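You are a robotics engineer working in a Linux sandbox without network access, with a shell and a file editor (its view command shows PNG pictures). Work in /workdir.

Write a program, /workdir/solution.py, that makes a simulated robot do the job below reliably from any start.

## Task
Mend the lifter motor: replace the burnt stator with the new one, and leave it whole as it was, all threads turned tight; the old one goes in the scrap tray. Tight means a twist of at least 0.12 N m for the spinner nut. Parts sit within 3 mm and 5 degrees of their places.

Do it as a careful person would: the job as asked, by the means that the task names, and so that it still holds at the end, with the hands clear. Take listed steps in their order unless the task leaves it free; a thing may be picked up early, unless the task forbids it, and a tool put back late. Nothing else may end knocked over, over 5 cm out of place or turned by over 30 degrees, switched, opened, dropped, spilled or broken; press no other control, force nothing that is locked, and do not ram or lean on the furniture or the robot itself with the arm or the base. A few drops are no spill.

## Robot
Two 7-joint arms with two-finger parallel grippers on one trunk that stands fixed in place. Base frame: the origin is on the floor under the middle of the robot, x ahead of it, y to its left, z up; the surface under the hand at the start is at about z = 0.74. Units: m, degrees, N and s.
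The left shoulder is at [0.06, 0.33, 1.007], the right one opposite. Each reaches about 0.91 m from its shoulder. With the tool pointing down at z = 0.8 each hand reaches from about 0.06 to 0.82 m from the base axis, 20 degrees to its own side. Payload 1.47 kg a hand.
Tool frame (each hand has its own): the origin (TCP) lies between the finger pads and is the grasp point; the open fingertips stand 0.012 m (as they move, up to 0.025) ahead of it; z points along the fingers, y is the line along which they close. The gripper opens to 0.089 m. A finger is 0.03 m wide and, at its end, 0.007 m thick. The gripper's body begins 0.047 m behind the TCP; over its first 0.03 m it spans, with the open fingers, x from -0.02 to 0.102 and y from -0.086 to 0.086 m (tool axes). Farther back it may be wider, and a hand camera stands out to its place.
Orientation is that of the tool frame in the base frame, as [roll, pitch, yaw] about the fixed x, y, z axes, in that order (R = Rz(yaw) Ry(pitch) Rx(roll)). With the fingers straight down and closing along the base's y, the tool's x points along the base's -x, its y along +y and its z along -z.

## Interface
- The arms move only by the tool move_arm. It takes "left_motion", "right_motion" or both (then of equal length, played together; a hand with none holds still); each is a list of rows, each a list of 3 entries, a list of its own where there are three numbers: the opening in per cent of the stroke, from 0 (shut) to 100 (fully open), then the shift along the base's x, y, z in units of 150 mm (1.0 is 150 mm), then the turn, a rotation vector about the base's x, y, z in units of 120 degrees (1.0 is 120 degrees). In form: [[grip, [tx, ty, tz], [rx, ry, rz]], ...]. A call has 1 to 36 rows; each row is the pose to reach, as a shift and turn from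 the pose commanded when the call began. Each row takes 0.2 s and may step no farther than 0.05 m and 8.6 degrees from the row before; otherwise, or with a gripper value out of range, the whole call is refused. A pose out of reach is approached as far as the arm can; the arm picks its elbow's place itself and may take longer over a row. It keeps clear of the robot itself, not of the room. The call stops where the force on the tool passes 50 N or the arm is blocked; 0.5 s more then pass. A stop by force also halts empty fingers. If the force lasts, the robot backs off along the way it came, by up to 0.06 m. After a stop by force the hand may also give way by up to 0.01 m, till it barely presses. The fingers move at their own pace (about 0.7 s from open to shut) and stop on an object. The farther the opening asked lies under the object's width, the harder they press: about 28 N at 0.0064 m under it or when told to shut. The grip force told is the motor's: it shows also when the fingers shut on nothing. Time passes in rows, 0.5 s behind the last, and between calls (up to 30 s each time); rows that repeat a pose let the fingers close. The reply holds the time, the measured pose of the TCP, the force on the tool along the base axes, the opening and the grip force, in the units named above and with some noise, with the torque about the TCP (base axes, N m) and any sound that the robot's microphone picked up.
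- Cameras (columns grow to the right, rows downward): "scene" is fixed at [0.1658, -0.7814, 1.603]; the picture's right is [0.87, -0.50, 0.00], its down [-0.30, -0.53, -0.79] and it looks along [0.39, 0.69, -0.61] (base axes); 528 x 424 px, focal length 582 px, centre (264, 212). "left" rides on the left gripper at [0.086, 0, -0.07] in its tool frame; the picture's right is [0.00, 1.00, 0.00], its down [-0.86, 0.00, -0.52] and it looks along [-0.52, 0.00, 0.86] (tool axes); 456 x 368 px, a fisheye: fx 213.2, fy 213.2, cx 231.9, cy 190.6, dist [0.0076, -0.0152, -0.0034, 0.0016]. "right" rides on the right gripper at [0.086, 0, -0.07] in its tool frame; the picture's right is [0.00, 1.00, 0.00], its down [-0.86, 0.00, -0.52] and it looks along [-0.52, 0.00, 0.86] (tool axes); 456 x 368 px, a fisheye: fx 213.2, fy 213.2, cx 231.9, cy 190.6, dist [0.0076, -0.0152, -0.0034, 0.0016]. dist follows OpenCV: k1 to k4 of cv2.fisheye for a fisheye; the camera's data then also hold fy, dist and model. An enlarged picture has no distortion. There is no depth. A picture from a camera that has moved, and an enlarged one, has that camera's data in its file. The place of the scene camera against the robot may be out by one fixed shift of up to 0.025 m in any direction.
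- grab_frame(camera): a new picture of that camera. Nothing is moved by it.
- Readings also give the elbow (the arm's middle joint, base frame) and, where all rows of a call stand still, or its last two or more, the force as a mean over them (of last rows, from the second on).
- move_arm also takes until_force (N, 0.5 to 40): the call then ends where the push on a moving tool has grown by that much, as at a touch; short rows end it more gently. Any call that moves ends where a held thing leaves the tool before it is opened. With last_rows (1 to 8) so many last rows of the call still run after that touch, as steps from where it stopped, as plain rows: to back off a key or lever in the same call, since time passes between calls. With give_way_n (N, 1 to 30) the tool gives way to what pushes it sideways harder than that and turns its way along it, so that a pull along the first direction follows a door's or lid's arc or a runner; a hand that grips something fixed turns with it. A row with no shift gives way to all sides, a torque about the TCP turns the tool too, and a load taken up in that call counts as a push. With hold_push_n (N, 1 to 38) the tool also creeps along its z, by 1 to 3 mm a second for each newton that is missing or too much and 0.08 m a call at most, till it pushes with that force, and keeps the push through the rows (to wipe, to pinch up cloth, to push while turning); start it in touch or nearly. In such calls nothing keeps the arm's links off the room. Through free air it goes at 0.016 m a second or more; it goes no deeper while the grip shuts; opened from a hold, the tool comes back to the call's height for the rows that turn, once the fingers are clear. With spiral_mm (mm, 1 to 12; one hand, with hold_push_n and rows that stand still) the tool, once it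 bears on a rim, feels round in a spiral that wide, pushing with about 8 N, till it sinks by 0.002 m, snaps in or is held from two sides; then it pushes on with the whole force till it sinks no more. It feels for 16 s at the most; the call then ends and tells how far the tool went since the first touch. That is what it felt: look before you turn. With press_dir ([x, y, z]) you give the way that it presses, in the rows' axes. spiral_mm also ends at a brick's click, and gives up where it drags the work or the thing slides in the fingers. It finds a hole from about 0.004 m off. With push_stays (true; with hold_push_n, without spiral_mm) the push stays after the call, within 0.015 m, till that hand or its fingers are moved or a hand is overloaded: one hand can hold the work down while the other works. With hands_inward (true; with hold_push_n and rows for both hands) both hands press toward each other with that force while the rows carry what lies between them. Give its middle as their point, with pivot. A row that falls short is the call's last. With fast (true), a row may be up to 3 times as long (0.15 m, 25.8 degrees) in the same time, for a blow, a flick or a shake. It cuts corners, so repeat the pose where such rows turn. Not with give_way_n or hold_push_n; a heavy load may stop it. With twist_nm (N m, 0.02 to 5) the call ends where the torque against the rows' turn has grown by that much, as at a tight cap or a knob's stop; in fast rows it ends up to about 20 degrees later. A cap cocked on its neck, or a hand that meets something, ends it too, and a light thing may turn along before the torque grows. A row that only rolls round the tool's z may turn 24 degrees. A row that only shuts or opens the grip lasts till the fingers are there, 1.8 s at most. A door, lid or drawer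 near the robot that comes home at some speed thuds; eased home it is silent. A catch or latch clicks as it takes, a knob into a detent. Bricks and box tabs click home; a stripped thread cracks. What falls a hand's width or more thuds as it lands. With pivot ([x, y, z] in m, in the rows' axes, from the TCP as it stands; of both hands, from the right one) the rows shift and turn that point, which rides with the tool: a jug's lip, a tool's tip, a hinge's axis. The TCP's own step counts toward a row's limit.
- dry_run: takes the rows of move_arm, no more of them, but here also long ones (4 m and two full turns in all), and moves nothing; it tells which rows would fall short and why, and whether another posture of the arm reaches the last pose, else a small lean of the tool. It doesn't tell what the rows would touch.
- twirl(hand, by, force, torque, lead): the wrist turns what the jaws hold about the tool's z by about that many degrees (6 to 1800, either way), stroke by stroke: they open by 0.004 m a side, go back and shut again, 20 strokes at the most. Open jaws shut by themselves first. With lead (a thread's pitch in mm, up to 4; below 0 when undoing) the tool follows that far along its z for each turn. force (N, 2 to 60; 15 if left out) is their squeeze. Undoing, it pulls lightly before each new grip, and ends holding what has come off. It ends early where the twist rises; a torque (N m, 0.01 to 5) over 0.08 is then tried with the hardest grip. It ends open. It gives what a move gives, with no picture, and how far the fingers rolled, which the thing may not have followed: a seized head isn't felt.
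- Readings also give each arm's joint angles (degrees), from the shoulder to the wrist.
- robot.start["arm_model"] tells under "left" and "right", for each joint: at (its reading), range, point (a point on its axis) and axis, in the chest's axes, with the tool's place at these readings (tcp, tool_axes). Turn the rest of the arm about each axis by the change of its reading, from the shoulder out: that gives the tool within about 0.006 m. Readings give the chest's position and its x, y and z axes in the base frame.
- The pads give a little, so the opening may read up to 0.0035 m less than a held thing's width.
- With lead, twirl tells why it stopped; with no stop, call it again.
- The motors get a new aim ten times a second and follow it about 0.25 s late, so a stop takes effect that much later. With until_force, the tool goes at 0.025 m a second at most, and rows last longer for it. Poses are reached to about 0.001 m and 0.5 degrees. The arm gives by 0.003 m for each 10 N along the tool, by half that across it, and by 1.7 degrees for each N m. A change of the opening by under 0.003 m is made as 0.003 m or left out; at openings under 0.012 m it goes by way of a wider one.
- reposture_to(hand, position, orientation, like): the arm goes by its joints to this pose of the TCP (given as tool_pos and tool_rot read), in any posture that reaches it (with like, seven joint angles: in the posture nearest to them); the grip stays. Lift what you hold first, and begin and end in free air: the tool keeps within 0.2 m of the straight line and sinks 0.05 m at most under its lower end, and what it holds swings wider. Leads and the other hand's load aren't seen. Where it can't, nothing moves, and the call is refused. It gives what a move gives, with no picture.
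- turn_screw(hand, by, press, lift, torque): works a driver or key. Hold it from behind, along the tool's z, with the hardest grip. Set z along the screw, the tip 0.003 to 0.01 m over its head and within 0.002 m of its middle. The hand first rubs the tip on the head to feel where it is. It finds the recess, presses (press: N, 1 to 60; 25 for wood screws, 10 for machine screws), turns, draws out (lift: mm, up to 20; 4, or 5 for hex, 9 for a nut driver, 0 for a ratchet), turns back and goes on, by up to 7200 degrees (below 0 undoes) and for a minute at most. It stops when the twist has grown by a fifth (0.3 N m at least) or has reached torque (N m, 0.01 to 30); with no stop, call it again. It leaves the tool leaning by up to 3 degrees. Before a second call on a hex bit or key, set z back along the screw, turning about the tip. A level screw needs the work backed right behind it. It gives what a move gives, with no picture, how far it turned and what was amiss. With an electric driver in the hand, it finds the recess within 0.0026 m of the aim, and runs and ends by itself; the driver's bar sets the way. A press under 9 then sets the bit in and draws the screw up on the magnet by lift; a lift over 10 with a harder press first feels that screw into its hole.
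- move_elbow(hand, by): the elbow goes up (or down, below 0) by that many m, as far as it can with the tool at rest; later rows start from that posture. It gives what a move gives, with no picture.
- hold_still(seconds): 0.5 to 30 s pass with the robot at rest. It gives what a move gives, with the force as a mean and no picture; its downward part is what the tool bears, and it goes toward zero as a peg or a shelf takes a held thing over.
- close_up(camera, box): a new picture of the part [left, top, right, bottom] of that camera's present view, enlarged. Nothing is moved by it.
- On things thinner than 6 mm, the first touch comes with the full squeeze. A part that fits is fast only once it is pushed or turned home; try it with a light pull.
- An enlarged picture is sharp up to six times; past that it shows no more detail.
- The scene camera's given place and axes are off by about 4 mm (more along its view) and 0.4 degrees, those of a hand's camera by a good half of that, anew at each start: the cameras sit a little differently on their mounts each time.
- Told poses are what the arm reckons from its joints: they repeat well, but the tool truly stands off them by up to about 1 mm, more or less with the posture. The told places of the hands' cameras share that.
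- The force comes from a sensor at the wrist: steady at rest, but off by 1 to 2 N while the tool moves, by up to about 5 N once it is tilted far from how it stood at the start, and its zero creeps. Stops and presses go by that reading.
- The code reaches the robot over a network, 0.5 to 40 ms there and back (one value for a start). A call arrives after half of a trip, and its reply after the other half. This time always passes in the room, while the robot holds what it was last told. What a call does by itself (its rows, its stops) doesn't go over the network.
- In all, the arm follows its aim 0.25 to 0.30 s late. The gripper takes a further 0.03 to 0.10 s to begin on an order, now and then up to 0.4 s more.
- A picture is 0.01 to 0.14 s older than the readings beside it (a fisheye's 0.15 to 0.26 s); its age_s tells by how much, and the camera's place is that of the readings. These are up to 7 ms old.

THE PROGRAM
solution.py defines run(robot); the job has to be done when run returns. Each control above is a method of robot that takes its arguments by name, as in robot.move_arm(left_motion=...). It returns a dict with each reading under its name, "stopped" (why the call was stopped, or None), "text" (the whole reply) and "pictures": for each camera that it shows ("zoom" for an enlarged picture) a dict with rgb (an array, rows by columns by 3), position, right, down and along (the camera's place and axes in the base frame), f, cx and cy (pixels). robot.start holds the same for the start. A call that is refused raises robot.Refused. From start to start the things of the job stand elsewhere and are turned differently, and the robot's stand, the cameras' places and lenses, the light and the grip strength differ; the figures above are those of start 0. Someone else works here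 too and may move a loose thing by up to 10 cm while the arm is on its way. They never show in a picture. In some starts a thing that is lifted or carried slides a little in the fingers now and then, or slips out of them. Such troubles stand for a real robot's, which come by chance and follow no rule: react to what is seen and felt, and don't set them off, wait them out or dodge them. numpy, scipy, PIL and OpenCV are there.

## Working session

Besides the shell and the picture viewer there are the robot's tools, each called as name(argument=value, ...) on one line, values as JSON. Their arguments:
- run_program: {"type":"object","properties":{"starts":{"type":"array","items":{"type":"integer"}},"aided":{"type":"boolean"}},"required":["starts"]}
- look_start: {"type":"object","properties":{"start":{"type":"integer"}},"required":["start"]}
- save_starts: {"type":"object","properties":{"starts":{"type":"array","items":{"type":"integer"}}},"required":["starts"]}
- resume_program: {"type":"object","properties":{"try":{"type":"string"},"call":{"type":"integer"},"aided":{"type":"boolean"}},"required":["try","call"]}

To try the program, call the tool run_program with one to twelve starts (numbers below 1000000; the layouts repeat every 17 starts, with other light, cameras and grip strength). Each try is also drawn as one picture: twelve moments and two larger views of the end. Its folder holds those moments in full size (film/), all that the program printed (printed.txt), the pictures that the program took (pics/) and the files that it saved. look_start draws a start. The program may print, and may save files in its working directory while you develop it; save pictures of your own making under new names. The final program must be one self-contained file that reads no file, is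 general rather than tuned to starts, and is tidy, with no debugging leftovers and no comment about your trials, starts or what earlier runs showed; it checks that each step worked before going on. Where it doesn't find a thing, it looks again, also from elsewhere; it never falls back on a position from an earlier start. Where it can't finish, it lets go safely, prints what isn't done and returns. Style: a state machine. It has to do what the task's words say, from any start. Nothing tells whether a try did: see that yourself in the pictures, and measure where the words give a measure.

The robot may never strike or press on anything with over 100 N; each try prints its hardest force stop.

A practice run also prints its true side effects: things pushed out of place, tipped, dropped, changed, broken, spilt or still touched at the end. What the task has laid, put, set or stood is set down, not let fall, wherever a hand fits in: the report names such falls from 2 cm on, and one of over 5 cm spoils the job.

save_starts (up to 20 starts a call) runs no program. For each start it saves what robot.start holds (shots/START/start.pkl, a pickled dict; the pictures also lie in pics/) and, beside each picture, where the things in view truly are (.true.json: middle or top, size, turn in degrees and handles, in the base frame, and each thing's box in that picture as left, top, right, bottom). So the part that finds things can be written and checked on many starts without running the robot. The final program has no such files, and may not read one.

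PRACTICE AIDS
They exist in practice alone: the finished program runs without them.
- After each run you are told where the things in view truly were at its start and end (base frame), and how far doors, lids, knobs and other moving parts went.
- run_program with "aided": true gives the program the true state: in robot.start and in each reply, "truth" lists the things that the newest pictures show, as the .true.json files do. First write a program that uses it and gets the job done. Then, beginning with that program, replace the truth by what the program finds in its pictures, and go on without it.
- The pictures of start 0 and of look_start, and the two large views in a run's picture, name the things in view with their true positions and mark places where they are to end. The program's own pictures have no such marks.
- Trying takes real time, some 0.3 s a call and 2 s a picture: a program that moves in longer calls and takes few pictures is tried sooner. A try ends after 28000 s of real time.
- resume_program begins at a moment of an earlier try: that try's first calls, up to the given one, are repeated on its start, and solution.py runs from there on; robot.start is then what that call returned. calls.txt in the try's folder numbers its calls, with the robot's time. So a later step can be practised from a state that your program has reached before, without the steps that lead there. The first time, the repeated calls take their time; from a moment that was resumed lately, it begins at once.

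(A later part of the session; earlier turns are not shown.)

```bash
cd /workdir && cat sol/f_work.py
```

```text
# ----------------------------------------------------------------------------- the worker

# A part in a hand; pose is in the tool's frame, stance as in a plan.
Hold = namedtuple("Hold", "arm part pose stance")

SEARCH_POINTS = np.array([(0, 0, 0), (0, -0.17, 0), (0, 0.17, 0), (-0.17, 0, 0), (0, -0.32, 0),
                          (0, 0.32, 0), (-0.17, -0.25, 0), (-0.17, 0.25, 0)])
WORK_AREA = Pose((0.66, 0.05, 0.75))
LIKELY, SURE = 0.75, 1.0  # the support of a sighting, over the part's clarity


def variants(part, pose, tilts=(0,)):
    """Guesses at a part's pose, tilted and turned about its middle."""
    return [part.turned(pose, turn(tilt * toward(way)) @ turn(spin * pose.axis))
            for tilt in tilts for way in np.arange(0.0, 360.0, 20 if tilt > FALLEN else 40 if tilt else 360)
            for spin in part.spins]


def likeliest(fits, margin):
    """The first of some fits, the simplest, that is within margin of the best one."""
    best = max(fit.support for fit in fits)
    return next(fit for fit in fits if fit.support >= best - margin)


class Worker:
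    """Looks for parts, takes them up and lays them down."""

    def __init__(self, robot):
        self.rig = Rig(robot)
        self.arms = [Arm(self.rig, side) for side in ("left", "right")]
        self.bench = Bench()
        self.hold = None
        self.helper = None
        self.tare = 0.0

    # --- moving

    def nearest(self, point):
        return min(self.arms, key=lambda arm: norm(point - arm.shoulder))

    def above(self, pose):
        return self.bench.above(pose) if self.bench.motor else pose

    def travel(self, arm, goal):
        """Take a hand over everything to above goal, once the other one is out of the way."""
        for other in self.arms:
            if other not in (arm, self.helper) and goal is not arm.home:
                self.travel(other, other.home)
        arm.move(self.above(arm.aim))
        arm.move(self.above(goal))

    def lower(self, arm, goal):
        """Come down to goal, where nothing should be."""
        if arm.feel(goal, 6, step=4 * MM):
            raise Trouble(f"the {arm.side} hand was stopped on its way down")

    # --- looking

    def hover(self, point, height, arm=None):
        """Bring a camera to look down on a point; tells its arm."""
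        arm = arm or self.nearest(point)
        heading = arm.outward(point)
        vantage = Pose(point + height * (UP - 0.57 * toward(heading)), tool_rot(heading, 25))
        vantage += max(0.4 - (vantage.pos - arm.shoulder) @ toward(heading), 0.0) * toward(heading)
        while arm.slack(self.above(vantage)) < 0.02:
            vantage += -0.01 * toward(heading)
        arm.opening = STROKE
        self.travel(arm, vantage)
        return arm

    def overlook(self, point, arm=None):
        """A wide view of the table about a point."""
        return self.hover(point, 0.23, arm).look(point, 0.45)

    def approach_motor(self):
        """Bring a hand over the motor, which its camera then sees aslant; tells its arm."""
        seat = self.bench.seat(NUT)
        arm = self.nearest(seat.pos)
        arm.opening = STROKE
        self.travel(arm, Pose(seat.pos + 0.05 * UP, tool_rot(arm.outward(seat.pos))))
        return arm

    def balance_colours(self, arm):
        """Take the camera's colour cast from the grey board."""
        board = self.bench.board()
        view = self.overlook(board.pos, arm)
        grid = itertools.product(*np.linspace(-0.9 * BOARD_HALF, 0.9 * BOARD_HALF, 15).T, [0.0])
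        arm.balance = arm.balance * view.balance(board(list(grid)))

    def sight(self, arm, part, guesses, radius):
        """Measure a loose part that may lie within radius of one of the guesses; tells how sure that is."""
        if guesses[0].tilt > INVERTED:
            pose, certainty = self.sight(arm, part, [part.flipped(guess) for guess in guesses], radius)
            return part.flipped(pose), certainty
        size = part.length if part is TRAY else np.hypot(part.width, part.height)
        view = arm.look(guesses[0].raised(part.height / 2).pos, size + 2 * radius + 0.01)
        spin = 8 if part in (BELL, TRAY) else 0
        spread = np.array([0.003, 0.003, 0.005, 8, 8, spin])
        free = max((match(part.outline, view, list(group), radius, spread)
                    for _, group in itertools.groupby(guesses, lambda guess: round(guess.tilt))),
                   key=lambda fit: fit.support)
        level = part.at_rest(free.pose)
        middle, stance = level.raised(part.height / 2).pos, part.stance(level.rot)
        height = self.bench.floor(middle) + stance.raised(part.height / 2).pos[2]
        grounded = level + (view.hit(view.project(middle), height) - middle)
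        swing = 8 if level.tilt > FALLEN else spin
        fits = [refine(part.outline, [view], pose, np.array([0.003, 0.003, rise, 0, 0, swing]), np.eye(3))
                for pose, rise in ((grounded, 0.0002), (level, 0.004))]
        fits.append(free)
        pose = likeliest(fits[:1] + [fit for fit in fits if not self.bench.sunk(part, fit.pose)], 0.08).pose
        certainty = part.has_colour(view, pose) * max(fit.support for fit in fits) / part.clarity
        if pose.tilt > FALLEN:
            certainty *= 0.88  # a side view has few edges, so other things match it more easily
            pose = Pose(pose.pos, turn(azimuth(pose.axis) * UP) @ turn(pose.tilt * Y))
        elif part in (NEW, BURNT):
            pose = teeth(view, pose)
        elif part is PROPELLER and certainty > LIKELY:
            pose = self.blades(arm, pose)
        return pose, certainty

    def inverted(self, arm, part, pose):
        """Whether a flat part shows the bevel of its underside."""
        if not part.bevel or pose.tilt > FALLEN:
            return False
        bevel = Outline([rim(part.bevel, part.height / MM, ANY, count=60)])
        view = arm.look(pose.raised(part.height).pos, 0.04)
        return refine(bevel, [view], pose, np.array([0.0001] * 2 + [0] * 4), spans=(3, 3)).support > 0.2

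    def blades(self, arm, hub):
        """The propeller's pose, turned by the least angle that puts its tips on its x axis."""
        middle = hub.raised(PROPELLER.height / 2).pos
        tips = bearing(arm.look(middle, 0.24), PROPELLER.colour, middle, (0.07, 0.097), 180)
        return Pose(hub.pos, turn(wrap(tips - hub.yaw, 180) * UP) @ hub.rot)

    def candidates(self, view, part):
        """Rough poses of what may be the part: near the board, and no picture on the leaflet."""
        board, rise = self.bench.board(), min(part.height / 2, 0.012)
        for pose in patches(view, part, board.pos[2] + rise, self.bench.on_boom if part is BURNT else None):
            ahead, aside, _ = board.inverse()(pose.pos) / [*BOARD_HALF, 1.0]
            if -2.3 < ahead < 1.1 and abs(aside) < 2.0:
                middle = view.hit(view.project(pose.pos), self.bench.floor(pose.pos) + rise)
                yield Pose(middle - rise * UP, pose.rot)

    def sightings(self, part):
        """Fly over the table, and measure each thing that has the part's colour."""
        tried = []
        for point in self.bench.board()(SEARCH_POINTS):
            for rough in itertools.islice(self.candidates(self.overlook(point), part), 4):
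                if all(norm(rough.pos - place) > 0.008 for place in tried):
                    tried.append(rough.pos)
                    arm = self.hover(rough.pos, 0.13 if part is TRAY else 0.1)
                    guesses = variants(part, rough, (0, 18, 36) + part.rests[1:])
                    pose, certainty = self.sight(arm, part, guesses, 0.02)
                    if certainty > LIKELY:
                        yield part.flipped(pose) if self.inverted(arm, part, pose) else pose, certainty

    def find(self, part):
        """Search for a part: on the motor, if it could have fallen there, and then on the table."""
        bench = self.bench
        bench.forget(part)
        fits_next = part in OLD_BUILD[len(bench.mounted):][:1] + NEW_BUILD[len(bench.mounted):][:1]
        if fits_next and self.measure_seat(self.approach_motor(), part):
            return
        best = 0.0
        for pose, certainty in self.sightings(part):
            if certainty > best:
                bench.loose[part], best = pose, certainty
            if best > SURE:
                return
        if not best:
            raise Trouble(f"the {part.name} is nowhere to be seen")

    def strays(self):
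        """Look the board over; tells the parts that are no longer where they were."""
        view = self.overlook(self.bench.board().pos)
        middles = {part: pose.raised(part.height / 2).pos for part, pose in self.bench.loose.items()}
        return [part for part, middle in middles.items()
                if all(norm((rough.pos - middle)[:2]) > 0.015 for rough in patches(view, part, middle[2]))]

    def find_motor(self):
        """Search for the bell; the board under it and the boom's dark end give the motor's yaw."""
        for point in WORK_AREA(SEARCH_POINTS):
            arm = self.nearest(point)
            for rough in patches(self.overlook(point), BELL, point[2] + 0.045)[:3]:
                guesses = variants(BELL, Pose(rough.pos - 0.015 * UP))
                spread = np.array([0.003, 0.003, 0.004, 0, 0, 8])
                bell = match(BELL_OUTLINE, arm.look(rough.pos, 0.11), guesses, 0.028, spread)
                if bell.support < 0.3:
                    continue
                seat = bell.pose.raised(-BELL.seat).pos
                view = self.overlook(seat + BOARD_TOP * UP)
                guesses = [Pose(seat, turn(yaw * UP)) for yaw in range(0, 180, 6)]
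                board = match(BOARD_OUTLINE, view, guesses, 0.008, np.array([0.003] * 3 + [0, 0, 8]))
                if board.support > 0.25:
                    ends = [Pose(seat, turn(flip * UP) @ board.pose.rot) for flip in (0, 180)]
                    dark = ring(0.008, 0.0)[None] + 0.125 * Y
                    self.bench.motor = max(ends, key=lambda end: view.shows(SOOT, end(dark)).sum())
                    return
        raise Trouble("the motor is nowhere to be seen")

    def measure_motor(self, arm):
        """Measure the motor's axis by the best mark that it now shows."""
        bench = self.bench
        part = next((part for part in (BELL, NEW, BURNT) if part in bench.mounted), None)
        outline, guesses = POST_OUTLINE, [bench.motor]
        if part:
            outline, guesses = part.outline, variants(part, bench.seat(part))
        view = arm.look(bench.motor.pos + 0.015 * UP, 0.075)
        spread = np.array([0.003, 0.003, 0.003, 1, 1, 8 if part is BELL else 0])
        pose, support = match(outline, view, guesses, 0.012, spread)
        if support < 0.3:
            raise Trouble("the motor is not where it was")
        bench.motor = Pose(pose.raised(-part.seat if part else 0.0).pos, bench.motor.rot)
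        if part:
            bench.yaws[part] = (pose if part is BELL else teeth(view, pose)).yaw - bench.motor.yaw

    def measure_seat(self, arm, part):
        """See whether a part is on the motor's axis: on its seat, or stuck above it."""
        bench = self.bench
        bench.forget(part)
        seat = bench.motor @ Pose(part.seat * UP, turn(bench.yaws[part] * UP))
        view = arm.look(seat.raised(part.height / 2 + 0.003).pos, np.hypot(part.width, part.height) + 0.03)
        spread = np.array([0.0003, 0.0003, 0.003, 0, 0, 8 if part is BELL else 0])
        pose, support = max((refine(part.outline, [view], guess.raised(rise), spread)
                             for guess in variants(part, seat) for rise in np.arange(0, 13, 1.5) * MM),
                            key=lambda fit: fit.support)
        rise = pose.pos[2] - seat.pos[2]
        if support < 0.42 or rise < -0.0025:
            return False
        if part is PROPELLER:
            pose = self.blades(arm, pose)
        if part is NUT:
            bench.slackness = rise
        bench.yaws[part] = pose.yaw - bench.motor.yaw
        if rise < {NUT: 0.009, BELL: 0.005}.get(part, 0.0025):
            bench.mounted.append(part)
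        else:
            bench.loose[part] = pose
        return True

    def measure(self, arm, part):
        """Measure a part that the hand is about to take, or to lay something in."""
        bench = self.bench
        expected = bench.pose(part)
        if part in bench.mounted:
            self.measure_motor(arm)
            if part is PROPELLER:
                bench.yaws[part] = self.blades(arm, bench.seat(part)).yaw - bench.motor.yaw
            if part is NUT and not self.measure_seat(arm, part):
                raise Trouble("the nut is not on the shaft")
            return bench.seat(part)
        pose, certainty = self.sight(arm, part, variants(part, expected), 0.012)
        if certainty < LIKELY:
            bench.forget(part)
            raise Trouble(f"the {part.name} is no longer where it was")
        bench.loose[part] = pose
        return pose

    def measure_hold(self):
        """Measure how the part sits in the fingers, where it may have slid down or turned."""
        self.check_hold()
        arm, part, pose, _ = self.hold
        view = arm.look((arm.pose @ pose).raised(part.height / 2).pos + -0.004 * UP,
                        np.hypot(part.width, part.height) + 0.025)
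        level = turn(heading_of(view.tool.rot) * UP)
        guesses = [view.tool @ pose + -sag * UP for sag in np.arange(0, 13, 1.5) * MM]
        spin = 3 if part is BELL else 0
        firm, sagged, turned = np.array([(0.002, 0.0003, 0, 0, 0, spin), (0.0005, 0.0003, 0.002, 0, 0, spin),
                                         (0.003, 0.001, 0.002, 0, 6, spin)])
        pitched = [part.turned(guess, turn(pitch * level[:, 1])) for guess in guesses[::2] for pitch in (0, -10, 10)]
        slid = max((refine(part.outline, [view], guess, sagged, level) for guess in guesses),
                   key=lambda fit: fit.support)
        fit = likeliest([refine(part.outline, [view], guesses[0], firm, level), slid], 0.07)
        fit = likeliest([fit, match(part.outline, view, pitched, 0.006, turned, level)], 0.15)
        if fit.support > 0.4:
            self.hold = self.hold._replace(pose=view.tool.inverse() @ fit.pose)
        return fit.support > 0.4

    # --- handling

    def aim_at(self, part, plan):
        """Measure a part; tells the tool pose for the planned grip, if that still holds good."""
        tool = self.measure(plan.arm, part) @ plan.grip
        if self.bench.room(part, tool) < 0.5 * MM or norm(turn_of(tool.rot @ plan.arm.aim.rot.T)) > 20:
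            raise Trouble(f"the {part.name} lies otherwise than it seemed")
        return tool

    def reach(self, part, plan):
        """Bring the open fingers to both sides of a part."""
        arm = plan.arm
        tool = self.bench.pose(part) @ plan.grip
        self.bench.missed[part].append(heading_of(tool.rot))
        arm.opening = part.width + FINGER_PLAY
        self.travel(arm, tool + 0.035 * UP)
        self.tare = arm.load
        tool = self.aim_at(part, plan)
        way = unit(UP - tool.rot[2, 1] * tool.rot[:, 1])
        arm.move(tool + way * (arm.aim.pos[2] - tool.pos[2]) / way[2])
        if part in self.bench.loose and self.bench.in_view(part, tool(arm.mount.pos) + 0.03 * way):
            self.lower(arm, tool + 0.03 * way)
            tool = self.aim_at(part, plan)
            arm.move(tool + 0.03 * way)
        if arm.feel(tool, 4, step=2.5 * MM) and (arm.pose.pos - tool.pos) @ way > 2.5 * MM:
            raise Trouble(f"the fingers did not get down beside the {part.name}")
        self.bench.missed[part].clear()

    def grasp(self, part, plan):
        """Shut the fingers on a part."""
        arm = plan.arm
        arm.grip(0.0)
        if not arm.holds(part.width):
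            self.bench.loose.pop(part, None)
            raise Trouble(f"the fingers did not get hold of the {part.name}")
        return Hold(arm, part, plan.grip.inverse(), plan.stance)

    def snagged(self, arm, part):
        """Whether the motor hangs on a gripped part; it is then let down again."""
        if not arm.holds(part.width) or arm.load - self.tare < 1.2:
            return False
        arm.feel(arm.aim + -0.03 * UP, 4)
        return True

    def lift(self, hold):
        """Lift a gripped part clear of where it was."""
        arm, part = hold[:2]
        mounted = part in self.bench.mounted
        clear = self.above(arm.aim)
        self.bench.forget(part)
        self.hold = hold
        if mounted:
            arm.feel(arm.aim + 0.008 * UP, 8, step=4 * MM)
            if self.snagged(arm, part):
                self.hold = None
                raise Trouble(f"the motor came up with the {part.name}")
        self.check_hold()
        arm.move(clear, step=0.008 if mounted else 0.04)
        self.check_hold()

    def choose(self, part, arms, styles):
        plan = self.bench.plan(part, arms, styles)
        if plan is None:
            raise Trouble(f"no hand has room to take the {part.name}")
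        return plan

    def take(self, part, plan):
        self.reach(part, plan)
        self.lift(self.grasp(part, plan))

    def check_hold(self):
        arm, part = self.hold[:2]
        if not arm.holds(part.width):
            self.hold = None
            raise Trouble(f"the {part.name} slipped out of the fingers")

    def tool_for(self, target):
        """The tool pose that has the held part at target."""
        return target @ self.hold.pose.inverse()

    def stand_back(self, target, back, aside):
        """Hover off target, so that the camera sees it past the held part."""
        arm, tool = self.hold.arm, self.tool_for(target)
        side = tool.rot[:, 1] * np.sign(tool.rot[:, 1] @ (arm.shoulder - tool.pos))
        self.travel(arm, tool + (aside * side - back * toward(heading_of(tool.rot))))

    def release(self):
        """Open the fingers; tells where the part was left."""
        arm, part, pose, _ = self.hold
        left = arm.pose @ pose
        self.hold = None
        arm.grip(part.width + FINGER_PLAY)
        return left

    def set_down(self, target):
        """Lower the held part until it is felt to stand on something, and let it go."""
        arm, part = self.hold[:2]
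        self.travel(arm, self.tool_for(target))
        self.lower(arm, self.tool_for(target) + 0.022 * UP)
        if target.tilt < FALLEN:
            self.measure_hold()
        touched = arm.feel(self.tool_for(target) + -0.01 * UP, 3)
        self.check_hold()
        if not touched or arm.pose.pos[2] > self.tool_for(target).pos[2] + 0.012:
            raise Trouble(f"the {part.name} did not come down where it should")
        self.bench.loose[part] = self.release()
        arm.move(self.above(arm.aim))

    def park(self):
        """Lay the held part on a free place of the board."""
        bench, part = self.bench, self.hold.part
        spots = bench.spots(part, self.nearest(bench.motor.pos))
        for batch in np.array_split(np.array(spots[::2], object), len(spots) // 12 + 1):
            options = [bench.best_turn(self.hold, spot) for spot in batch]
            cost, target = min(options, key=lambda option: option[0], default=(np.inf, None))
            if np.isfinite(cost):
                self.set_down(target)
                if target.tilt < INVERTED:
                    bench.loose[part] = part.at_rest(bench.loose[part])
                return
        raise Trouble(f"there is no room to lay the {part.name} down")

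    def let_down(self):
        """The last resort: lower the held part where it is until it touches, and let it go."""
        arm = self.hold.arm
        arm.feel(Pose([*arm.aim.pos[:2], self.bench.floor(arm.aim.pos)], arm.aim.rot), 3, step=4 * MM)
        self.release()
        arm.move(self.above(arm.aim))
```

```bash
cd /workdir && cat sol/e_bench.py && cat sol/c_parts.py
```

```text
# ----------------------------------------------------------------------------- planning

# An obstacle: all that lies under a rectangle, widened by radius. top is the rectangle's frame.
Block = namedtuple("Block", "top half_x half_y radius")
# grip: the tool in the part's frame. turn: what is added to the target's yaw.
# stance: how the part is to touch the board when it is laid down.
Plan = namedtuple("Plan", "cost arm grip turn stance", defaults=[0.0, Pose((0, 0, 0))])

BOARD_TOP, POST_TOP = -0.024, 0.017  # over the stator's seat
BOARD_HALF, BOARD_THICKNESS = np.array([0.13, 0.21]), 0.014
STUDS = ((-0.085, 0.0), (-0.082, 0.062), (0.088, 0.087))  # they stand on the board, about the seat
TRAY_FLOOR = 0.004
FALLEN, INVERTED = 45, 150  # tilts
FINGER_PLAY = 0.010
HEADINGS = np.arange(0.0, 360.0, 15.0)
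# Styles of grip: the fingers' lean, and how far the part sits off their middle.
CENTRED = [(0, 0.0)]
ANY_STYLE = CENTRED + [(15, 0.0), (30, 0.0), (45, 0.0), (0, -0.009), (0, 0.009), (0, -0.012), (0, 0.012)]
LEANS = np.arange(-30.0, 61.0, 10.0)


def block(frame, middle, half_x=0.0, half_y=0.0, radius=0.0):
    return Block(frame @ Pose(middle), half_x, half_y, radius)


def shape(part, pose):
    """The blocks that a part fills."""
    if part is TRAY:
        return ([block(pose, (x, 0, part.height), 0, 0.033, 0.002) for x in (-0.0435, 0.0435)]
                + [block(pose, (0, y, part.height), 0.043, 0, 0.002) for y in (-0.0335, 0.0335)])
    if part is PROPELLER:
        return [block(pose, (0, 0, part.height), 0.09, 0, 0.011)]
    rise = np.sin(np.radians(pose.tilt)) * UP
    return [Block(Pose(pose.raised(height).pos + radius * rise), 0, 0, radius)
            for radius, height in part.profile]


def gaps(points, obstacle):
    """How far points are beside a block, and how far above it."""
    local = obstacle.top.inverse()(points)
    beside = np.maximum(np.abs(local[..., :2]) - [obstacle.half_x, obstacle.half_y], 0.0)
    return norm(beside) - obstacle.radius, local[..., 2]


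def clearance(points, blocks):
    """The least distance from the blocks; heights are known well, so they count tenfold."""
    return min(np.maximum(beside, 10 * above).min()
               for beside, above in (gaps(points, obstacle) for obstacle in blocks))


def grip_on(part, heading, lean, offset=0.0):
    """The tool in the frame of a part that it holds by the sides, as low down as it may."""
    anchor = np.array([offset - 0.012 * lean / 45, 0.0, fingertip(part.width)])
    height = part.depth + (FINGER_HALF_WIDTH + anchor[0]) * np.sin(np.radians(lean))
    rot = tool_rot(heading, lean)
    return Pose(height * UP - rot @ anchor, rot)


def clasp(part, rot, leans):
    """A grip on a fallen part that leaves the fingers off the floor at each of these leans.

    rot: the part's axes in the tool's frame. Tells the tool in the part's frame, and the share
    of the part's wall that lies between the pads.
    """
    tip = fingertip(part.width)
    middles = MM * np.array(list(itertools.product(range(-15, 16), [0], range(-12, 2)))) + tip * UP
    origins = middles - part.wall.mean() * rot[:, 2]
    wall = origins[:, None] + np.linspace(*part.wall, 12)[:, None] * rot[:, 2]
    cover = np.mean((np.abs(wall[..., 0]) < FINGER_HALF_WIDTH - MM) & (wall[..., 2] < tip - 2 * MM), axis=1)
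    for lean in leans:
        up = tool_rot(0, lean)[2]
        floor = origins @ up + part.lowest(angle_between(rot[:, 2], up))
        cover *= tip * up[2] - FINGER_HALF_WIDTH * abs(up[0]) > floor + MM
    best = np.argmax(cover - 10 * norm(middles - (tip - 0.008) * UP))
    return Pose(origins[best], rot).inverse(), cover[best]


class Bench:
    """What is known of the things on the table, and where a hand has room among them."""

    def __init__(self):
        self.motor = None  # the stator's seat; its y runs along the boom
        self.mounted = list(OLD_BUILD)
        self.loose = {}
        self.slackness = 0.0  # of the nut: how far it stands over its seat
        self.yaws = dict.fromkeys(OLD_BUILD + [NEW], 0.0)
        self.missed = {part: [] for part in self.yaws}  # headings from which a grip has failed

    def board(self):
        """The middle of the board's top; its x points away from the robot."""
        return Pose(self.motor.pos + BOARD_TOP * UP, turn(wrap(self.motor.yaw, 180) * UP))

    def floor(self, point, margin=0.0):
        """The height of the board at a point that is on it by that margin, else of the table."""
        board = self.board()
        beyond = np.any(np.abs(board.inverse()(point)[:2]) > BOARD_HALF - margin)
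        return board.pos[2] - BOARD_THICKNESS * beyond

    def sunk(self, part, pose):
        """Whether a pose would have a part reach into what it lies on."""
        return pose.pos[2] + part.lowest(pose.tilt) < self.floor(pose.pos, part.width / 2) - 0.002

    def seat(self, part):
        height = part.seat + (self.slackness if part is NUT else 0.0)
        return self.motor @ Pose(height * UP, turn(self.yaws[part] * UP))

    def pose(self, part):
        return self.seat(part) if part in self.mounted else self.loose[part]

    def knows(self, part):
        return part in self.mounted or part in self.loose

    def in_tray(self, part):
        if part not in self.loose or TRAY not in self.loose:
            return False
        middle = self.loose[TRAY].inverse()(self.loose[part].raised(part.height / 2).pos)
        return np.all(np.abs(middle) < [TRAY.length / 2, TRAY.width / 2, TRAY.height])

    def forget(self, part):
        self.loose.pop(part, None)
        self.mounted = [other for other in self.mounted if other is not part]

    def boom(self):
        """Blocks for the boom, with the motor's foot at one end and its clamp at the other."""
        motor = self.motor
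        return [block(motor, (0, 0, 0), radius=0.022), block(motor, (0, 0, POST_TOP), radius=0.006),
                block(motor, (0, 0, -0.008), 0.021, 0.021), block(motor, (0, 0.06, -0.006), 0, 0.06, 0.009),
                block(motor, (0, 0.13, 0.002), 0.022, 0.022)]

    def on_boom(self, points):
        return np.any([gaps(points, obstacle)[0] < 0.004 for obstacle in self.boom()], axis=0)

    def things(self, but=None):
        """Blocks for all that stands on the board or beside it."""
        blocks = self.boom() + [block(self.motor, (x, y, -0.008), radius=0.007) for x, y in STUDS]
        for part in self.mounted + list(self.loose):
            if part is not but:
                blocks += shape(part, self.pose(part))
        return blocks

    def in_view(self, part, eye):
        """Whether nothing stands between an eye and a loose part."""
        ray = np.linspace(self.loose[part].raised(part.height).pos, eye, 30)
        return clearance(ray, self.things(but=part)) > part.width / 2

    def surroundings(self):
        """Blocks for the table, the board and the leaflet that leans behind it."""
        board, give = self.board(), 0.003
        leaflet = board @ Pose((BOARD_HALF[0], 0, -BOARD_THICKNESS), turn(-63.4 * Y))
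        return [block(board, (0, 0, -BOARD_THICKNESS - give), 2.0, 2.0),
                block(board, (0, 0, -give), *BOARD_HALF), Block(leaflet, 1.0, 0.3, 0.0)]

    def top(self):
        """The height of the motor as it is now built."""
        return max([self.motor.pos[2] + POST_TOP]
                   + [self.seat(part).pos[2] + part.height for part in self.mounted])

    def above(self, pose):
        """A tool pose, raised to where the fingers and their load pass over everything."""
        level = max(obstacle.top.pos[2] for obstacle in self.things()) + 0.043
        return pose + max(level - pose.pos[2], 0.0) * UP

    def cost(self, arm, tool, skin, blocks):
        """How awkward a tool pose is; infinite if it is out of reach or without room."""
        slack = min(arm.slack(tool), arm.slack(self.above(tool)))
        roll, lean = abs(arm.roll(tool)), angle_between(tool.axis, -UP)
        if slack < 0.008 or roll > 125 or lean > 66:
            return np.inf
        room = clearance(tool(skin), blocks)
        if room < 0.003:
            return np.inf
        return (0.05 * roll + 0.3 * lean + 100 * abs(tool.rot[2, 1])
                + 300 * max(0.035 - slack, 0.0) + 3000 * max(0.015 - room, 0.0))

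    def room(self, part, tool):
        """The clearance of a hand that is open for a part."""
        blocks = self.things(but=part) + self.surroundings()
        return clearance(tool(hand_skin(part.width + FINGER_PLAY)), blocks)

    def aversion(self, part, headings):
        """The cost of coming at a part from a side where that has failed."""
        return 40 * np.sum(np.abs(wrap(np.subtract.outer(headings, self.missed[part]))) < 50, axis=-1)

    def plan(self, part, arms, styles, target=None, period=15):
        """The best way to grip a part, and to bring it to target but for turns by period."""
        skin = hand_skin(part.width + FINGER_PLAY)
        blocks = self.things(but=part) + self.surroundings()
        headings = HEADINGS[::12] if part is PROPELLER else HEADINGS
        turns = wrap(headings - headings[:, None])
        plans = []
        for arm, (lean, offset) in itertools.product(arms, styles):
            grips = [grip_on(part, heading, lean, offset) for heading in headings]
            first, last = (np.array([self.cost(arm, pose @ grip, skin, blocks) for grip in grips])
                           for pose in (self.pose(part), target or self.pose(part)))
            first += self.aversion(part, self.pose(part).yaw + headings)
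            costs = np.add.outer(first, last) + 0.02 * np.abs(turns) + np.where(turns % period, np.inf, 0)
            best = np.unravel_index(np.argmin(costs), costs.shape)
            plans.append(Plan(costs[best] + 2000 * abs(offset), arm, grips[best[0]], turns[best]))
        best = min(plans, key=lambda plan: plan.cost)
        return best if np.isfinite(best.cost) else None

    def righting(self, part, arms):
        """The best way to grip a fallen part: to stand it up, else on its side, else elsewhere."""
        pose, skin = self.loose[part], hand_skin(part.width + FINGER_PLAY)
        blocks = self.things(but=part) + self.surroundings()
        headings = HEADINGS if pose.tilt > INVERTED else azimuth(pose.axis) + np.array([0, 180])
        best = Plan(np.inf, None, None)
        for heading, first, last in itertools.product(headings, LEANS[::-1], LEANS):
            held = tool_rot(heading, first).T @ pose.rot
            stance = part.stance(tool_rot(heading, last) @ held)
            ranks = (stance.tilt < part.sway, abs(stance.tilt - 90) < 11, first == last)
            unrest = 1000 * ranks.index(True) + 2 * (stance.tilt % 90) * ranks[0] if any(ranks) else np.inf
            if unrest < best.cost:
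                grip, cover = clasp(part, held, (first, last))
                for arm in arms if cover > 0.5 else []:
                    cost = (unrest + 50 * (1 - cover) + self.aversion(part, heading)
                            + self.cost(arm, pose @ grip, skin, blocks))
                    best = min(best, Plan(cost, arm, grip, 0.0, stance), key=lambda plan: plan.cost)
        return best if best.arm else None

    def way_out(self, part, arms):
        """A push on a blade that swings the hub into the open: its cost, arm, start and shift."""
        skin, blocks = hand_skin(0.0), self.things(but=part) + self.surroundings()
        body = np.array(list(itertools.product(np.linspace(-0.06, 0.1, 17), (-0.01, 0.01), [0.005])))
        options = []
        for end, side, stroke in itertools.product((0, 180), (-1, 1), (0.035, 0.05, 0.07)):
            blade = self.loose[part].upright() @ Pose((0, 0, 0), turn(end * UP))
            swung = blade @ Pose(-0.09 * X, turn(side * np.degrees(stroke / 0.18) * UP)) @ Pose(0.09 * X)
            room = max(self.room(part, swung @ grip_on(part, way, 0)) for way in (0, 180))
            merit = 6000 * min(room, 0.015) + 3000 * min(clearance(swung(body), blocks), 0.0) - 200 * stroke
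            shift = side * stroke * blade.rot[:, 1]
            for arm, station, way in itertools.product(arms, (0.06, 0.075, 0.09), (0, 180)):
                tips = blade((station, -side * 0.022, 0))
                tips[2] = max(self.floor(tips, -0.02), self.floor(tips + shift, -0.02)) + 0.002
                start = Pose(tips, blade.rot @ tool_rot(way)).raised(-fingertip(0.0))
                cost = max(self.cost(arm, start + share * shift, skin, blocks) for share in np.linspace(0, 1, 4))
                options.append((cost - merit, arm, start, shift))
        return min(options, key=lambda option: option[0])

    def spots(self, part, fitter):
        """Free places for a part on the board, the best first; fitter is to reach them easily."""
        blocks = self.things(but=part)
        grid = np.array(list(itertools.product(np.arange(-0.12, 0.121, 0.01),
                                               np.arange(-0.2, 0.201, 0.01), [BOARD_TOP])))
        strain = np.maximum(norm((self.motor(grid) - fitter.shoulder)[:, :2]) - 0.68, 0.0)
        reach = np.linspace(-0.5, 0.5, 13) * (part.length - part.width)
        ranked = []
        for yaw in (0.0, 90.0) if part is PROPELLER else (0.0,):
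            points = grid[:, None] + reach[:, None] * toward(yaw)
            room = np.min([gaps(self.motor(points), obstacle)[0] for obstacle in blocks]
                          + [np.min(BOARD_HALF - np.abs(points[..., :2]), axis=-1) + 0.01], axis=0)
            room -= part.width / 2
            ease = np.minimum(np.minimum(room[:, 6], 0.032), room.min(axis=1) + 0.017)
            merit = ease - 0.04 * norm(grid[:, :2]) - strain
            ranked += [(merit[k], self.motor @ Pose(grid[k], turn(yaw * UP)))
                       for k in np.flatnonzero(room.min(axis=1) > 0.006)]
        return [spot for _, spot in sorted(ranked, key=lambda pair: -pair[0])]

    def best_turn(self, hold, spot):
        """The cost and pose of the easiest way to lay a held part on a spot."""
        arm, part, in_hand, stance = hold
        skin = hand_skin(part.width + FINGER_PLAY)
        blocks = self.things(but=part) + self.surroundings()
        options = []
        for heading in HEADINGS[::12] if part is PROPELLER else HEADINGS:
            pose = spot @ Pose((0, 0, 0), turn(heading * UP)) @ stance
            tool = pose @ in_hand.inverse()
            swing = abs(arm.roll(tool) - arm.roll(arm.aim))
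            if FALLEN < stance.tilt < INVERTED:  # it is best taken again with its top away from the arm
                swing = 5 * abs(wrap(azimuth(pose.axis) - arm.outward(pose.pos)))
            options.append((self.cost(arm, tool, skin, blocks) + 0.06 * swing, pose))
        return min(options, key=lambda option: option[0])

# ----------------------------------------------------------------------------- the things

def rings(*profile):
    return [ring(radius, height) for radius, height in profile]


def rounded_box(length, width, corner, height):
    """Points round a rectangle with rounded corners."""
    outward = ring(1.0, 0.0, 72)
    return corner * outward + np.sign(outward) * [length - corner, width - corner, 0] + height * UP


def box_rim(length, width, height, tint):
    """The straight stretches of a level rectangle's edge, given its half sizes."""
    edges = []
    for out, along, reach, span in ((X, Y, length, width - 7), (Y, X, width, length - 7)):
        for sign in (-1, 1):
            middle = sign * reach * out + height * UP
            edges.append(line(middle - span * along, middle + span * along, sign * out, tint, 24))
    return edges


def finger_outline(gap):
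    """The edges of both fingers that a hand's camera sees, in the tool's frame."""
    edges = []
    for sign in (-1, 1):
        corner, mirror = np.array([0, sign * gap / 2, fingertip(gap)]) / MM, np.array([1, sign, 1])
        for start, end, outward in (((16, 7.2, -5), (16, 7.2, -17), Y),
                                    ((15.4, 3, -1.35), (15.4, 6, -1.35), X),
                                    ((9, 0, -1.4), (-9, 0, -1.4), -Y),
                                    ((-14.2, 0, -6), (-14.2, 0, -14), -Y)):
            edges.append(line(corner + mirror * start, corner + mirror * end, mirror * outward, -LIGHT))
    return Outline(edges)


NUT_OUTLINE = Outline([rim(10.05, 11.65, ANY, NEAR, count=60)],
                      rings((9.95, 0.3), (9.95, 11.85), (9.4, 14), (8.67, 17), (6.96, 20),
                            (4.6, 22.5), (1.5, 24.5)))
WASHER_OUTLINE = Outline([rim(4.4, 6, ANY, count=30), rim(10.6, 6, LIGHT, NEAR)],
                         rings((10.9, 0.1), (10.9, 5.6)), RED)
HUB_OUTLINE = Outline([rim(3.3, 10, -LIGHT, count=30), rim(8.92, 9.6, ANY, count=60),
                       rim(8.9, 0, -BLUE, NEAR)])
BELL_OUTLINE = Outline(
    [rim(3.71, 17.8, -BLUE, count=16, centre=14.05 * toward(60.0 * k + 30)) for k in range(6)]
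    + [rim(9.04, 21.3, -BLUE, FAR), rim(2, 46, ANY, count=16), rim(3, 44.7, ANY, FAR, count=24)],
    rings((21.06, 0), (21.06, 16.1), (19.5, 17.8)), BLUE)
POST_OUTLINE = Outline([rim(6.06, 14.5, LIGHT, NEAR), rim(4.83, 17, LIGHT, FAR),
                        rim(3.55, 17, ANY, NEAR), rim(21.07, -0.6, ANY, FAR, count=80)])
STATOR_HULL = rings((17.5, 1.8), (17.45, 12.2))
NEW_OUTLINE = Outline([rim(6.3, 14, ANY), rim(9, 13.4, STEEL, count=60),
                       rim(16, 12.3, -STEEL, count=80), rim(17.35, 12.2, ANY, NEAR, count=60)],
                      STATOR_HULL, ANY)
BURNT_OUTLINE = Outline([rim(6.3, 14, ANY), rim(9, 13.4, LIGHT), rim(16, 12.3, DARK)], STATOR_HULL, DARK)
TRAY_OUTLINE = Outline(box_rim(42, 32, 23.5, -LIGHT) + box_rim(44.9, 34.9, 23.5, RED),
                       [rounded_box(44.9, 34.9, 7, 23.5), rounded_box(43, 33, 7, 1)], RED)
BOARD_OUTLINE = Outline(box_rim(128, 208, -24, BLUE))

NUT_PROFILE = MM * np.array([(9.9, 0), (9.9, 12), (7, 20), (2, 25)])
WASHER_PROFILE = MM * np.array([(11, 0), (11, 6)])
HUB_PROFILE = MM * np.array([(9, 0), (9, 10)])
BELL_PROFILE = MM * np.array([(21, 0), (21, 16), (19.5, 18), (9, 21.5), (3, 46)])
STATOR_PROFILE = MM * np.array([(9, 0), (17.3, 1.8), (17.3, 12.2), (9, 14)])
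TRAY_PROFILE = MM * np.array([(35, 0), (35, 24)])


SOOT, COPPER = Colour(0, 180, 0.0, 88), Colour(16, 13, 0.38, 999)


class Part:
    """A loose thing.

    patch: no patch of its colour is so wide.
    shares: colours, with the least and the most that it shows of each; most have their own all over.
    clarity: the support that a fit of its outline is sure to have in a clear view.
    profile: radii and heights of the circles round it.
    seat: its underside over the stator's. depth: the fingertips over its underside in a grip.
    rests: the tilts at which it can lie. sway: from a tilt under this it falls upright.
    spins: the turns about its axis from which a fit has to start.
    bevel: the radius of the bevel in its bore, which alone marks its underside.
    """

    def __init__(self, name, outline, colour, patch, profile, length=0.0, seat=None, depth=None,
                 rests=(0,), sway=45, spins=(0,), bevel=None, shares=None, clarity=0.76):
        self.name, self.outline, self.colour, self.patch = name, outline, colour, patch
        self.profile, self.seat, self.depth, self.clarity = profile, seat, depth, clarity
        self.rests, self.sway, self.spins, self.bevel = rests, sway, spins, bevel
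        self.shares = [(colour, 0.4, 1.0)] if shares is None else shares
        self.width, self.height = profile.max(axis=0) * [2, 1]
        self.length = max(length, self.width)
        self.wall = profile[profile[:, 0] == self.width / 2, 1]

    def has_colour(self, view, pose):
        """Whether the picture has the part's colours where that pose would put it."""
        middle = pose.raised(self.height / 2).pos
        border = silhouette(view, pose(np.concatenate(rings(*self.profile))))[0]
        inside = np.linspace(middle + 0 * border, border, 11)[5:10]
        return all(least <= view.shows(colour, inside).mean() <= most for colour, least, most in self.shares)

    def lowest(self, tilt):
        """The height of its lowest point over its origin."""
        return np.min(self.profile @ [-np.sin(np.radians(tilt)), np.cos(np.radians(tilt))])

    def stance(self, rot):
        """Its pose when it touches the plane z = 0, with its middle over the origin."""
        pose = Pose((0, 0, 0), rot).raised(-self.height / 2)
        return pose + (-pose.pos[2] - self.lowest(pose.tilt)) * UP

    def turned(self, pose, rot):
        """A pose, turned about the part's middle."""
        return Pose(pose.raised(self.height / 2).pos, rot @ pose.rot).raised(-self.height / 2)

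    def at_rest(self, pose):
        """A pose, tilted to the nearest one in which the part can lie."""
        rest = min(self.rests, key=lambda tilt: abs(tilt - pose.tilt))
        return self.turned(pose, turn((rest - pose.tilt) * unit(np.cross(UP, pose.axis))))

    def flipped(self, pose):
        return self.turned(pose, turn(180 * pose.rot[:, 0]))


NUT = Part("spinner nut", NUT_OUTLINE, Colour(41, 9, 0.54, 999), 0.04, NUT_PROFILE,
           seat=0.0415, depth=0.003, rests=(0, 90), sway=26)
WASHER = Part("washer", WASHER_OUTLINE, Colour(3, 10, 0.22, 999), 0.035, WASHER_PROFILE,
              seat=0.035, depth=0.001, rests=(0, 90))
PROPELLER = Part("propeller", HUB_OUTLINE, Colour(21, 7, 0.33, 999), 0.035, HUB_PROFILE, length=0.2,
                 seat=0.025, depth=0.002, shares=[])  # glare bleaches its hub
BELL = Part("bell", BELL_OUTLINE, Colour(212, 18, 0.25, 999), 0.06, BELL_PROFILE,
            seat=0.003, depth=0.005, rests=(0, 90, 120), sway=41, spins=(0, -20, 20))
BURNT = Part("burnt stator", BURNT_OUTLINE, SOOT, 0.05, STATOR_PROFILE, seat=0.0, depth=0.003,
             rests=(0, 90), shares=[(SOOT, 0.3, 1.0), (COPPER, 0.0, 0.33)], clarity=0.7)
NEW = Part("new stator", NEW_OUTLINE, COPPER, 0.014, STATOR_PROFILE, seat=0.0, depth=0.003,
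           rests=(0, 90), bevel=7.3, shares=[(COPPER, 0.15, 0.85)])
TRAY = Part("scrap tray", TRAY_OUTLINE, Colour(3, 10, 0.35, 999), 0.11, TRAY_PROFILE, length=0.09,
            spins=range(0, 180, 15), clarity=0.5)
OLD_BUILD = [BURNT, BELL, PROPELLER, WASHER, NUT]
NEW_BUILD = [NEW, BELL, PROPELLER, WASHER, NUT]
```

```bash
cd /workdir && cat sol/d_arm.py && cat sol/a_geo.py
```

```text
# ----------------------------------------------------------------------------- the robot

STROKE = 0.0889
SETTLING_ROWS = 3
FINGER_HALF_WIDTH = 0.015


def fingertip(gap):
    """How far the fingertips stand ahead of the TCP; they swing on 55 mm links."""
    return np.sqrt(0.055 ** 2 - (gap / 2 - 0.009) ** 2) - 0.030


def hand_skin(gap):
    """Points on the fingers, knuckles, body and camera of a gripper, in the tool's frame."""
    tip, inner = fingertip(gap), gap / 2
    boxes = [((-0.015, inner, tip - 0.02), (0.015, inner + 0.0075, tip), 0.006),
             ((-0.015, inner, -0.035), (0.015, inner + 0.015, tip - 0.02), 0.01),
             ((-0.02, 0, -0.077), (0.02, 0.05 + 0.4 * gap, -0.035), 0.014),
             ((-0.072, 0, -0.15), (0.04, 0.06, -0.095), 0.02),
             ((0.02, 0, -0.12), (0.11, 0.022, -0.047), 0.02)]
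    half = np.array([point for low, high, pitch in boxes for point in itertools.product(
        *(np.linspace(a, b, int(np.ceil((b - a) / pitch)) + 1) for a, b in zip(low, high)))])
    return np.concatenate([half, half * [1, -1, 1]])


def tool_rot(heading, lean=0.0):
    """Fingers down and the camera's side toward heading; lean tips the fingers that way."""
    return turn(heading * UP) @ turn(-lean * Y) @ np.diag([1.0, -1.0, -1.0])


def heading_of(rot):
    return azimuth(rot[:, 1]) + 90.0


class Rig:
    """The robot's controls, and its latest readings."""

    def __init__(self, robot):
        self.robot = robot
        self.readings = robot.start
        self.heard = ""

    def call(self, control, **arguments):
        try:
            reply = getattr(self.robot, control)(**arguments)
        except self.robot.Refused as refusal:
            raise Trouble(f"{control} was refused: {refusal}") from refusal
        self.heard += str(reply.get("heard", ""))
        if "left_tool_pos" in reply:
            self.readings = reply
        return reply


class Arm:
    """One arm with its gripper and its camera."""

    def __init__(self, rig, side):
        self.rig, self.side = rig, side
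        start = rig.robot.start
        chest = Pose(start["chest position"], np.array(start["chest axes"]).T)
        model = start["arm_model"][side]
        self.shoulder = chest(model["point"][0])
        self.roll_sense = -np.sign(np.dot(model["axis"][6], model["tool_axes"][2]))
        self.home = Pose(self.shoulder * [1, 1.09, 0] + [0.42, 0, 1.0], tool_rot(0, 15))
        self.posture = [*self.read("joint angles")[:6], 0.0]
        self.cramped = False
        self.aim = self.pose
        self.opening = self.gap
        self.lens = start["pictures"][side]
        lens_axes = np.array([self.lens[name] for name in ("right", "down", "along")]).T
        self.mount = self.pose.inverse() @ Pose(self.lens["position"], lens_axes)
        self.told_mounts = [self.mount.pos]
        self.balance = np.ones(3)

    def read(self, name):
        return self.rig.readings[f"{self.side}_{name}"]

    @property
    def pose(self):
        rot = Rotation.from_euler("xyz", self.read("tool_rot"), degrees=True).as_matrix()
        return Pose(self.read("tool_pos"), rot)

    @property
    def gap(self):
        return self.read("finger_gap")

    @property
    def load(self):
        """The weight that hangs on the tool."""
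        return -self.rig.readings.get(f"{self.side}_mean force", self.read("wrist_force"))[2]

    def holds(self, width):
        return self.opening == 0 and -3.5 * MM < self.gap - width < 2.5 * MM

    def outward(self, point):
        return azimuth(point - self.shoulder)

    def roll(self, pose):
        """Heading from the outward direction, which is about the last joint's angle."""
        return wrap(heading_of(pose.rot) - self.outward(pose.pos))

    def slack(self, pose):
        """How much farther the arm could stretch at that pose."""
        wrist = pose.raised(-0.247).pos - self.shoulder
        across = norm(np.cross(wrist, pose.axis)) - 0.076
        return 0.649 - np.hypot(wrist @ pose.axis, across)

    def path(self, goal, step):
        """Poses on the straight way to goal, rolling the way that the last joint allows."""
        start, joint = self.aim, self.roll_sense * self.read("joint angles")[6]
        first = self.outward(start.pos) + joint + wrap(self.roll(start) - joint)
        swing = self.outward(goal.pos) + self.roll(goal) - first
        if abs(wrap(swing)) < 2.0:
            swing = wrap(swing)
        bend = turn_of(turn(-swing * UP) @ goal.rot @ start.rot.T)
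        shift = goal.pos - start.pos
        count = int(np.ceil(max(norm(shift) / step, (abs(swing) + norm(bend)) / 8.0, 1.0)))
        poses = [Pose(start.pos + part * shift, turn(part * swing * UP) @ turn(part * bend) @ start.rot)
                 for part in np.arange(1, count + 1) / count]
        calls = int(np.ceil(max(count / 32, (abs(swing) + norm(bend)) / 160)))
        return np.array_split(np.array(poses, object), calls)

    def play(self, poses, **options):
        """One call of move_arm; keeps track of the commanded pose, which rows start from."""
        start = self.aim
        rows = [[100.0 * min(self.opening / STROKE, 1.0), ((pose.pos - start.pos) / 0.15).tolist(),
                 (turn_of(pose.rot @ start.rot.T) / 120.0).tolist()] for pose in poses]
        rows += rows[-1:] * SETTLING_ROWS
        reply = self.rig.call("move_arm", **{f"{self.side}_motion": rows}, **options)
        goal, reached = poses[-1], self.pose
        error = reached.pos - goal.pos
        if reply["stopped"]:
            way = unit(goal.pos - start.pos)
            goal = goal + (error @ way) * way
            error = reached.pos - goal.pos
        if norm(error) > 2.5 * MM or norm(turn_of(reached.rot @ goal.rot.T)) > 1.5:
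            self.aim = reached
        else:
            self.aim = goal if options else goal + 0.3 * error
        return reply

    def move(self, goal, step=0.04):
        """Move through free air."""
        if norm(goal.pos - self.aim.pos) < 0.3 * MM and norm(turn_of(goal.rot @ self.aim.rot.T)) < 0.3:
            return
        for _ in range(2):
            for poses in self.path(goal, step):
                stopped = self.play(poses)["stopped"]
                if stopped:
                    raise Trouble(f"the {self.side} arm {stopped}")
                if norm(self.pose.pos - poses[-1].pos) > 4 * MM:
                    break
            else:
                return
        self.cramped = True
        raise Trouble(f"the {self.side} arm fell short of its goal")

    def relax(self):
        """Go home in a posture like the first one, which leaves all joints room."""
        with suppress(Trouble):
            self.move(Pose([*self.aim.pos[:2], self.home.pos[2]], self.aim.rot))
        angles = Rotation.from_matrix(self.home.rot).as_euler("xyz", degrees=True)
        self.rig.call("reposture_to", hand=self.side, position=self.home.pos.tolist(),
                      orientation=angles.tolist(), like=self.posture)
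        self.aim, self.cramped = self.pose, False

    def feel(self, goal, force, step=1.5 * MM):
        """Creep to goal; tells whether something stopped the hand on the way."""
        return any(self.play(poses, until_force=force)["stopped"] for poses in self.path(goal, step))

    def press(self, force):
        """Push along the fingers for a moment, and ease off again."""
        for push in (force, 1):
            self.play([self.aim] * 5, hold_push_n=push)
            self.aim = self.pose

    def grip(self, opening):
        self.opening = opening
        self.play([self.aim])

    def twirl(self, **arguments):
        reply = self.rig.call("twirl", hand=self.side, **arguments)
        self.aim = self.pose
        self.opening = 0.0 if self.read("grasp_force") > 5 else self.gap
        return reply

    def calibrate(self):
        """Correct the camera's place on the hand by what it sees of the fingers."""
        view = self.look(self.pose(fingertip(self.gap) * UP), 0.12)
        outline, spread = finger_outline(self.gap), np.array([3 * MM] * 3 + [0] * 3)
        guesses = [view.tool + shift * unit(view.tool.pos - view.eye) for shift in (-3 * MM, 0, 3 * MM)]
        fit = match(outline, view, guesses, 6 * MM, spread)
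        if fit.support < 0.5:
            raise Trouble(f"the {self.side} camera does not see its fingers")
        self.mount += -view.tool.inverse()(fit.pose.pos)

    def look(self, point, field):
        """An enlarged picture about a point, showing a square of that width there."""
        ray = (self.pose @ self.mount).inverse()(point)
        off_axis = np.radians(angle_between(ray, UP))
        pixel = [self.lens["cx"], self.lens["cy"]] + self.lens["f"] * off_axis * unit(ray[:2])
        size = np.array(self.lens["rgb"].shape[1::-1])
        half = int(np.clip(self.lens["f"] * np.arctan(field / 2 / norm(ray)), 36, size.min() / 2))
        middle = np.clip(np.round(pixel), half, size - half)
        box = [int(value) for value in np.append(middle - half, middle + half)]
        picture = self.rig.call("close_up", camera=self.side, box=box)["pictures"]["zoom"]
        # The camera's told place is steadier than the tool's, so the tool is placed from it.
        told = self.pose
        self.told_mounts.append(told.inverse()(picture["position"]))
        tool = Pose(picture["position"] - told.rot @ np.mean(self.told_mounts, axis=0), told.rot)
        return View(picture, tool(self.mount.pos), tool, self.balance)

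"""Mend the lifter motor: strip it, swap the burnt stator for the new one, build it up again.

The job is a state machine (class Job). Every thing is measured by fitting its outline to
enlarged pictures of the hands' cameras, just before it is touched and again once it is held.
Lengths are in metres (the parts' drawings in millimetres), angles in degrees.
"""
import itertools
from collections import Counter, namedtuple
from contextlib import suppress
from enum import Enum

import cv2
import numpy as np
from scipy.spatial.transform import Rotation

MM = 0.001
X, Y, UP = np.eye(3)


class Trouble(Exception):
    """A step did not work out; its state may be tried again."""


# ----------------------------------------------------------------------------- geometry

def norm(vectors):
    return np.linalg.norm(vectors, axis=-1)


def unit(vectors):
    return vectors / (norm(vectors)[..., None] + 1e-12)


def wrap(angle, period=360.0):
    return (angle + period / 2) % period - period / 2


def toward(angle):
    """The level unit vector(s) with that azimuth."""
    angle = np.radians(angle)
    return np.stack([np.cos(angle), np.sin(angle), 0.0 * angle], axis=-1)


def azimuth(vector):
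    return np.degrees(np.arctan2(vector[1], vector[0]))


def angle_between(a, b):
    return np.degrees(np.arctan2(norm(np.cross(a, b)), a @ b))


def turn(vector):
    """The rotation matrix of a rotation vector."""
    return Rotation.from_rotvec(vector, degrees=True).as_matrix()


def turn_of(matrix):
    return Rotation.from_matrix(matrix).as_rotvec(degrees=True)


def align(a, b):
    """The smallest rotation that takes direction a to direction b."""
    pivot = np.cross(a, b)
    return turn(angle_between(a, b) * (unit(pivot) if norm(pivot) > 1e-9 else X))


class Pose:
    """A frame. A part's has its origin amid its underside and z along its axis."""

    def __init__(self, pos, rot=np.eye(3)):
        self.pos = np.array(pos, float)
        self.rot = rot

    def __call__(self, points):
        return self.pos + np.asarray(points) @ self.rot.T

    def __matmul__(self, other):
        return Pose(self(other.pos), self.rot @ other.rot)

    def __add__(self, shift):
        return Pose(self.pos + shift, self.rot)

    def inverse(self):
        return Pose(-self.rot.T @ self.pos, self.rot.T)

    def raised(self, height):
        return self + height * self.axis

    def upright(self):
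        return Pose(self.pos, align(self.axis, UP) @ self.rot)

    @property
    def axis(self):
        return self.rot[:, 2]

    @property
    def tilt(self):
        return angle_between(self.axis, UP)

    @property
    def yaw(self):
        return azimuth(self.upright().rot[:, 0])
```

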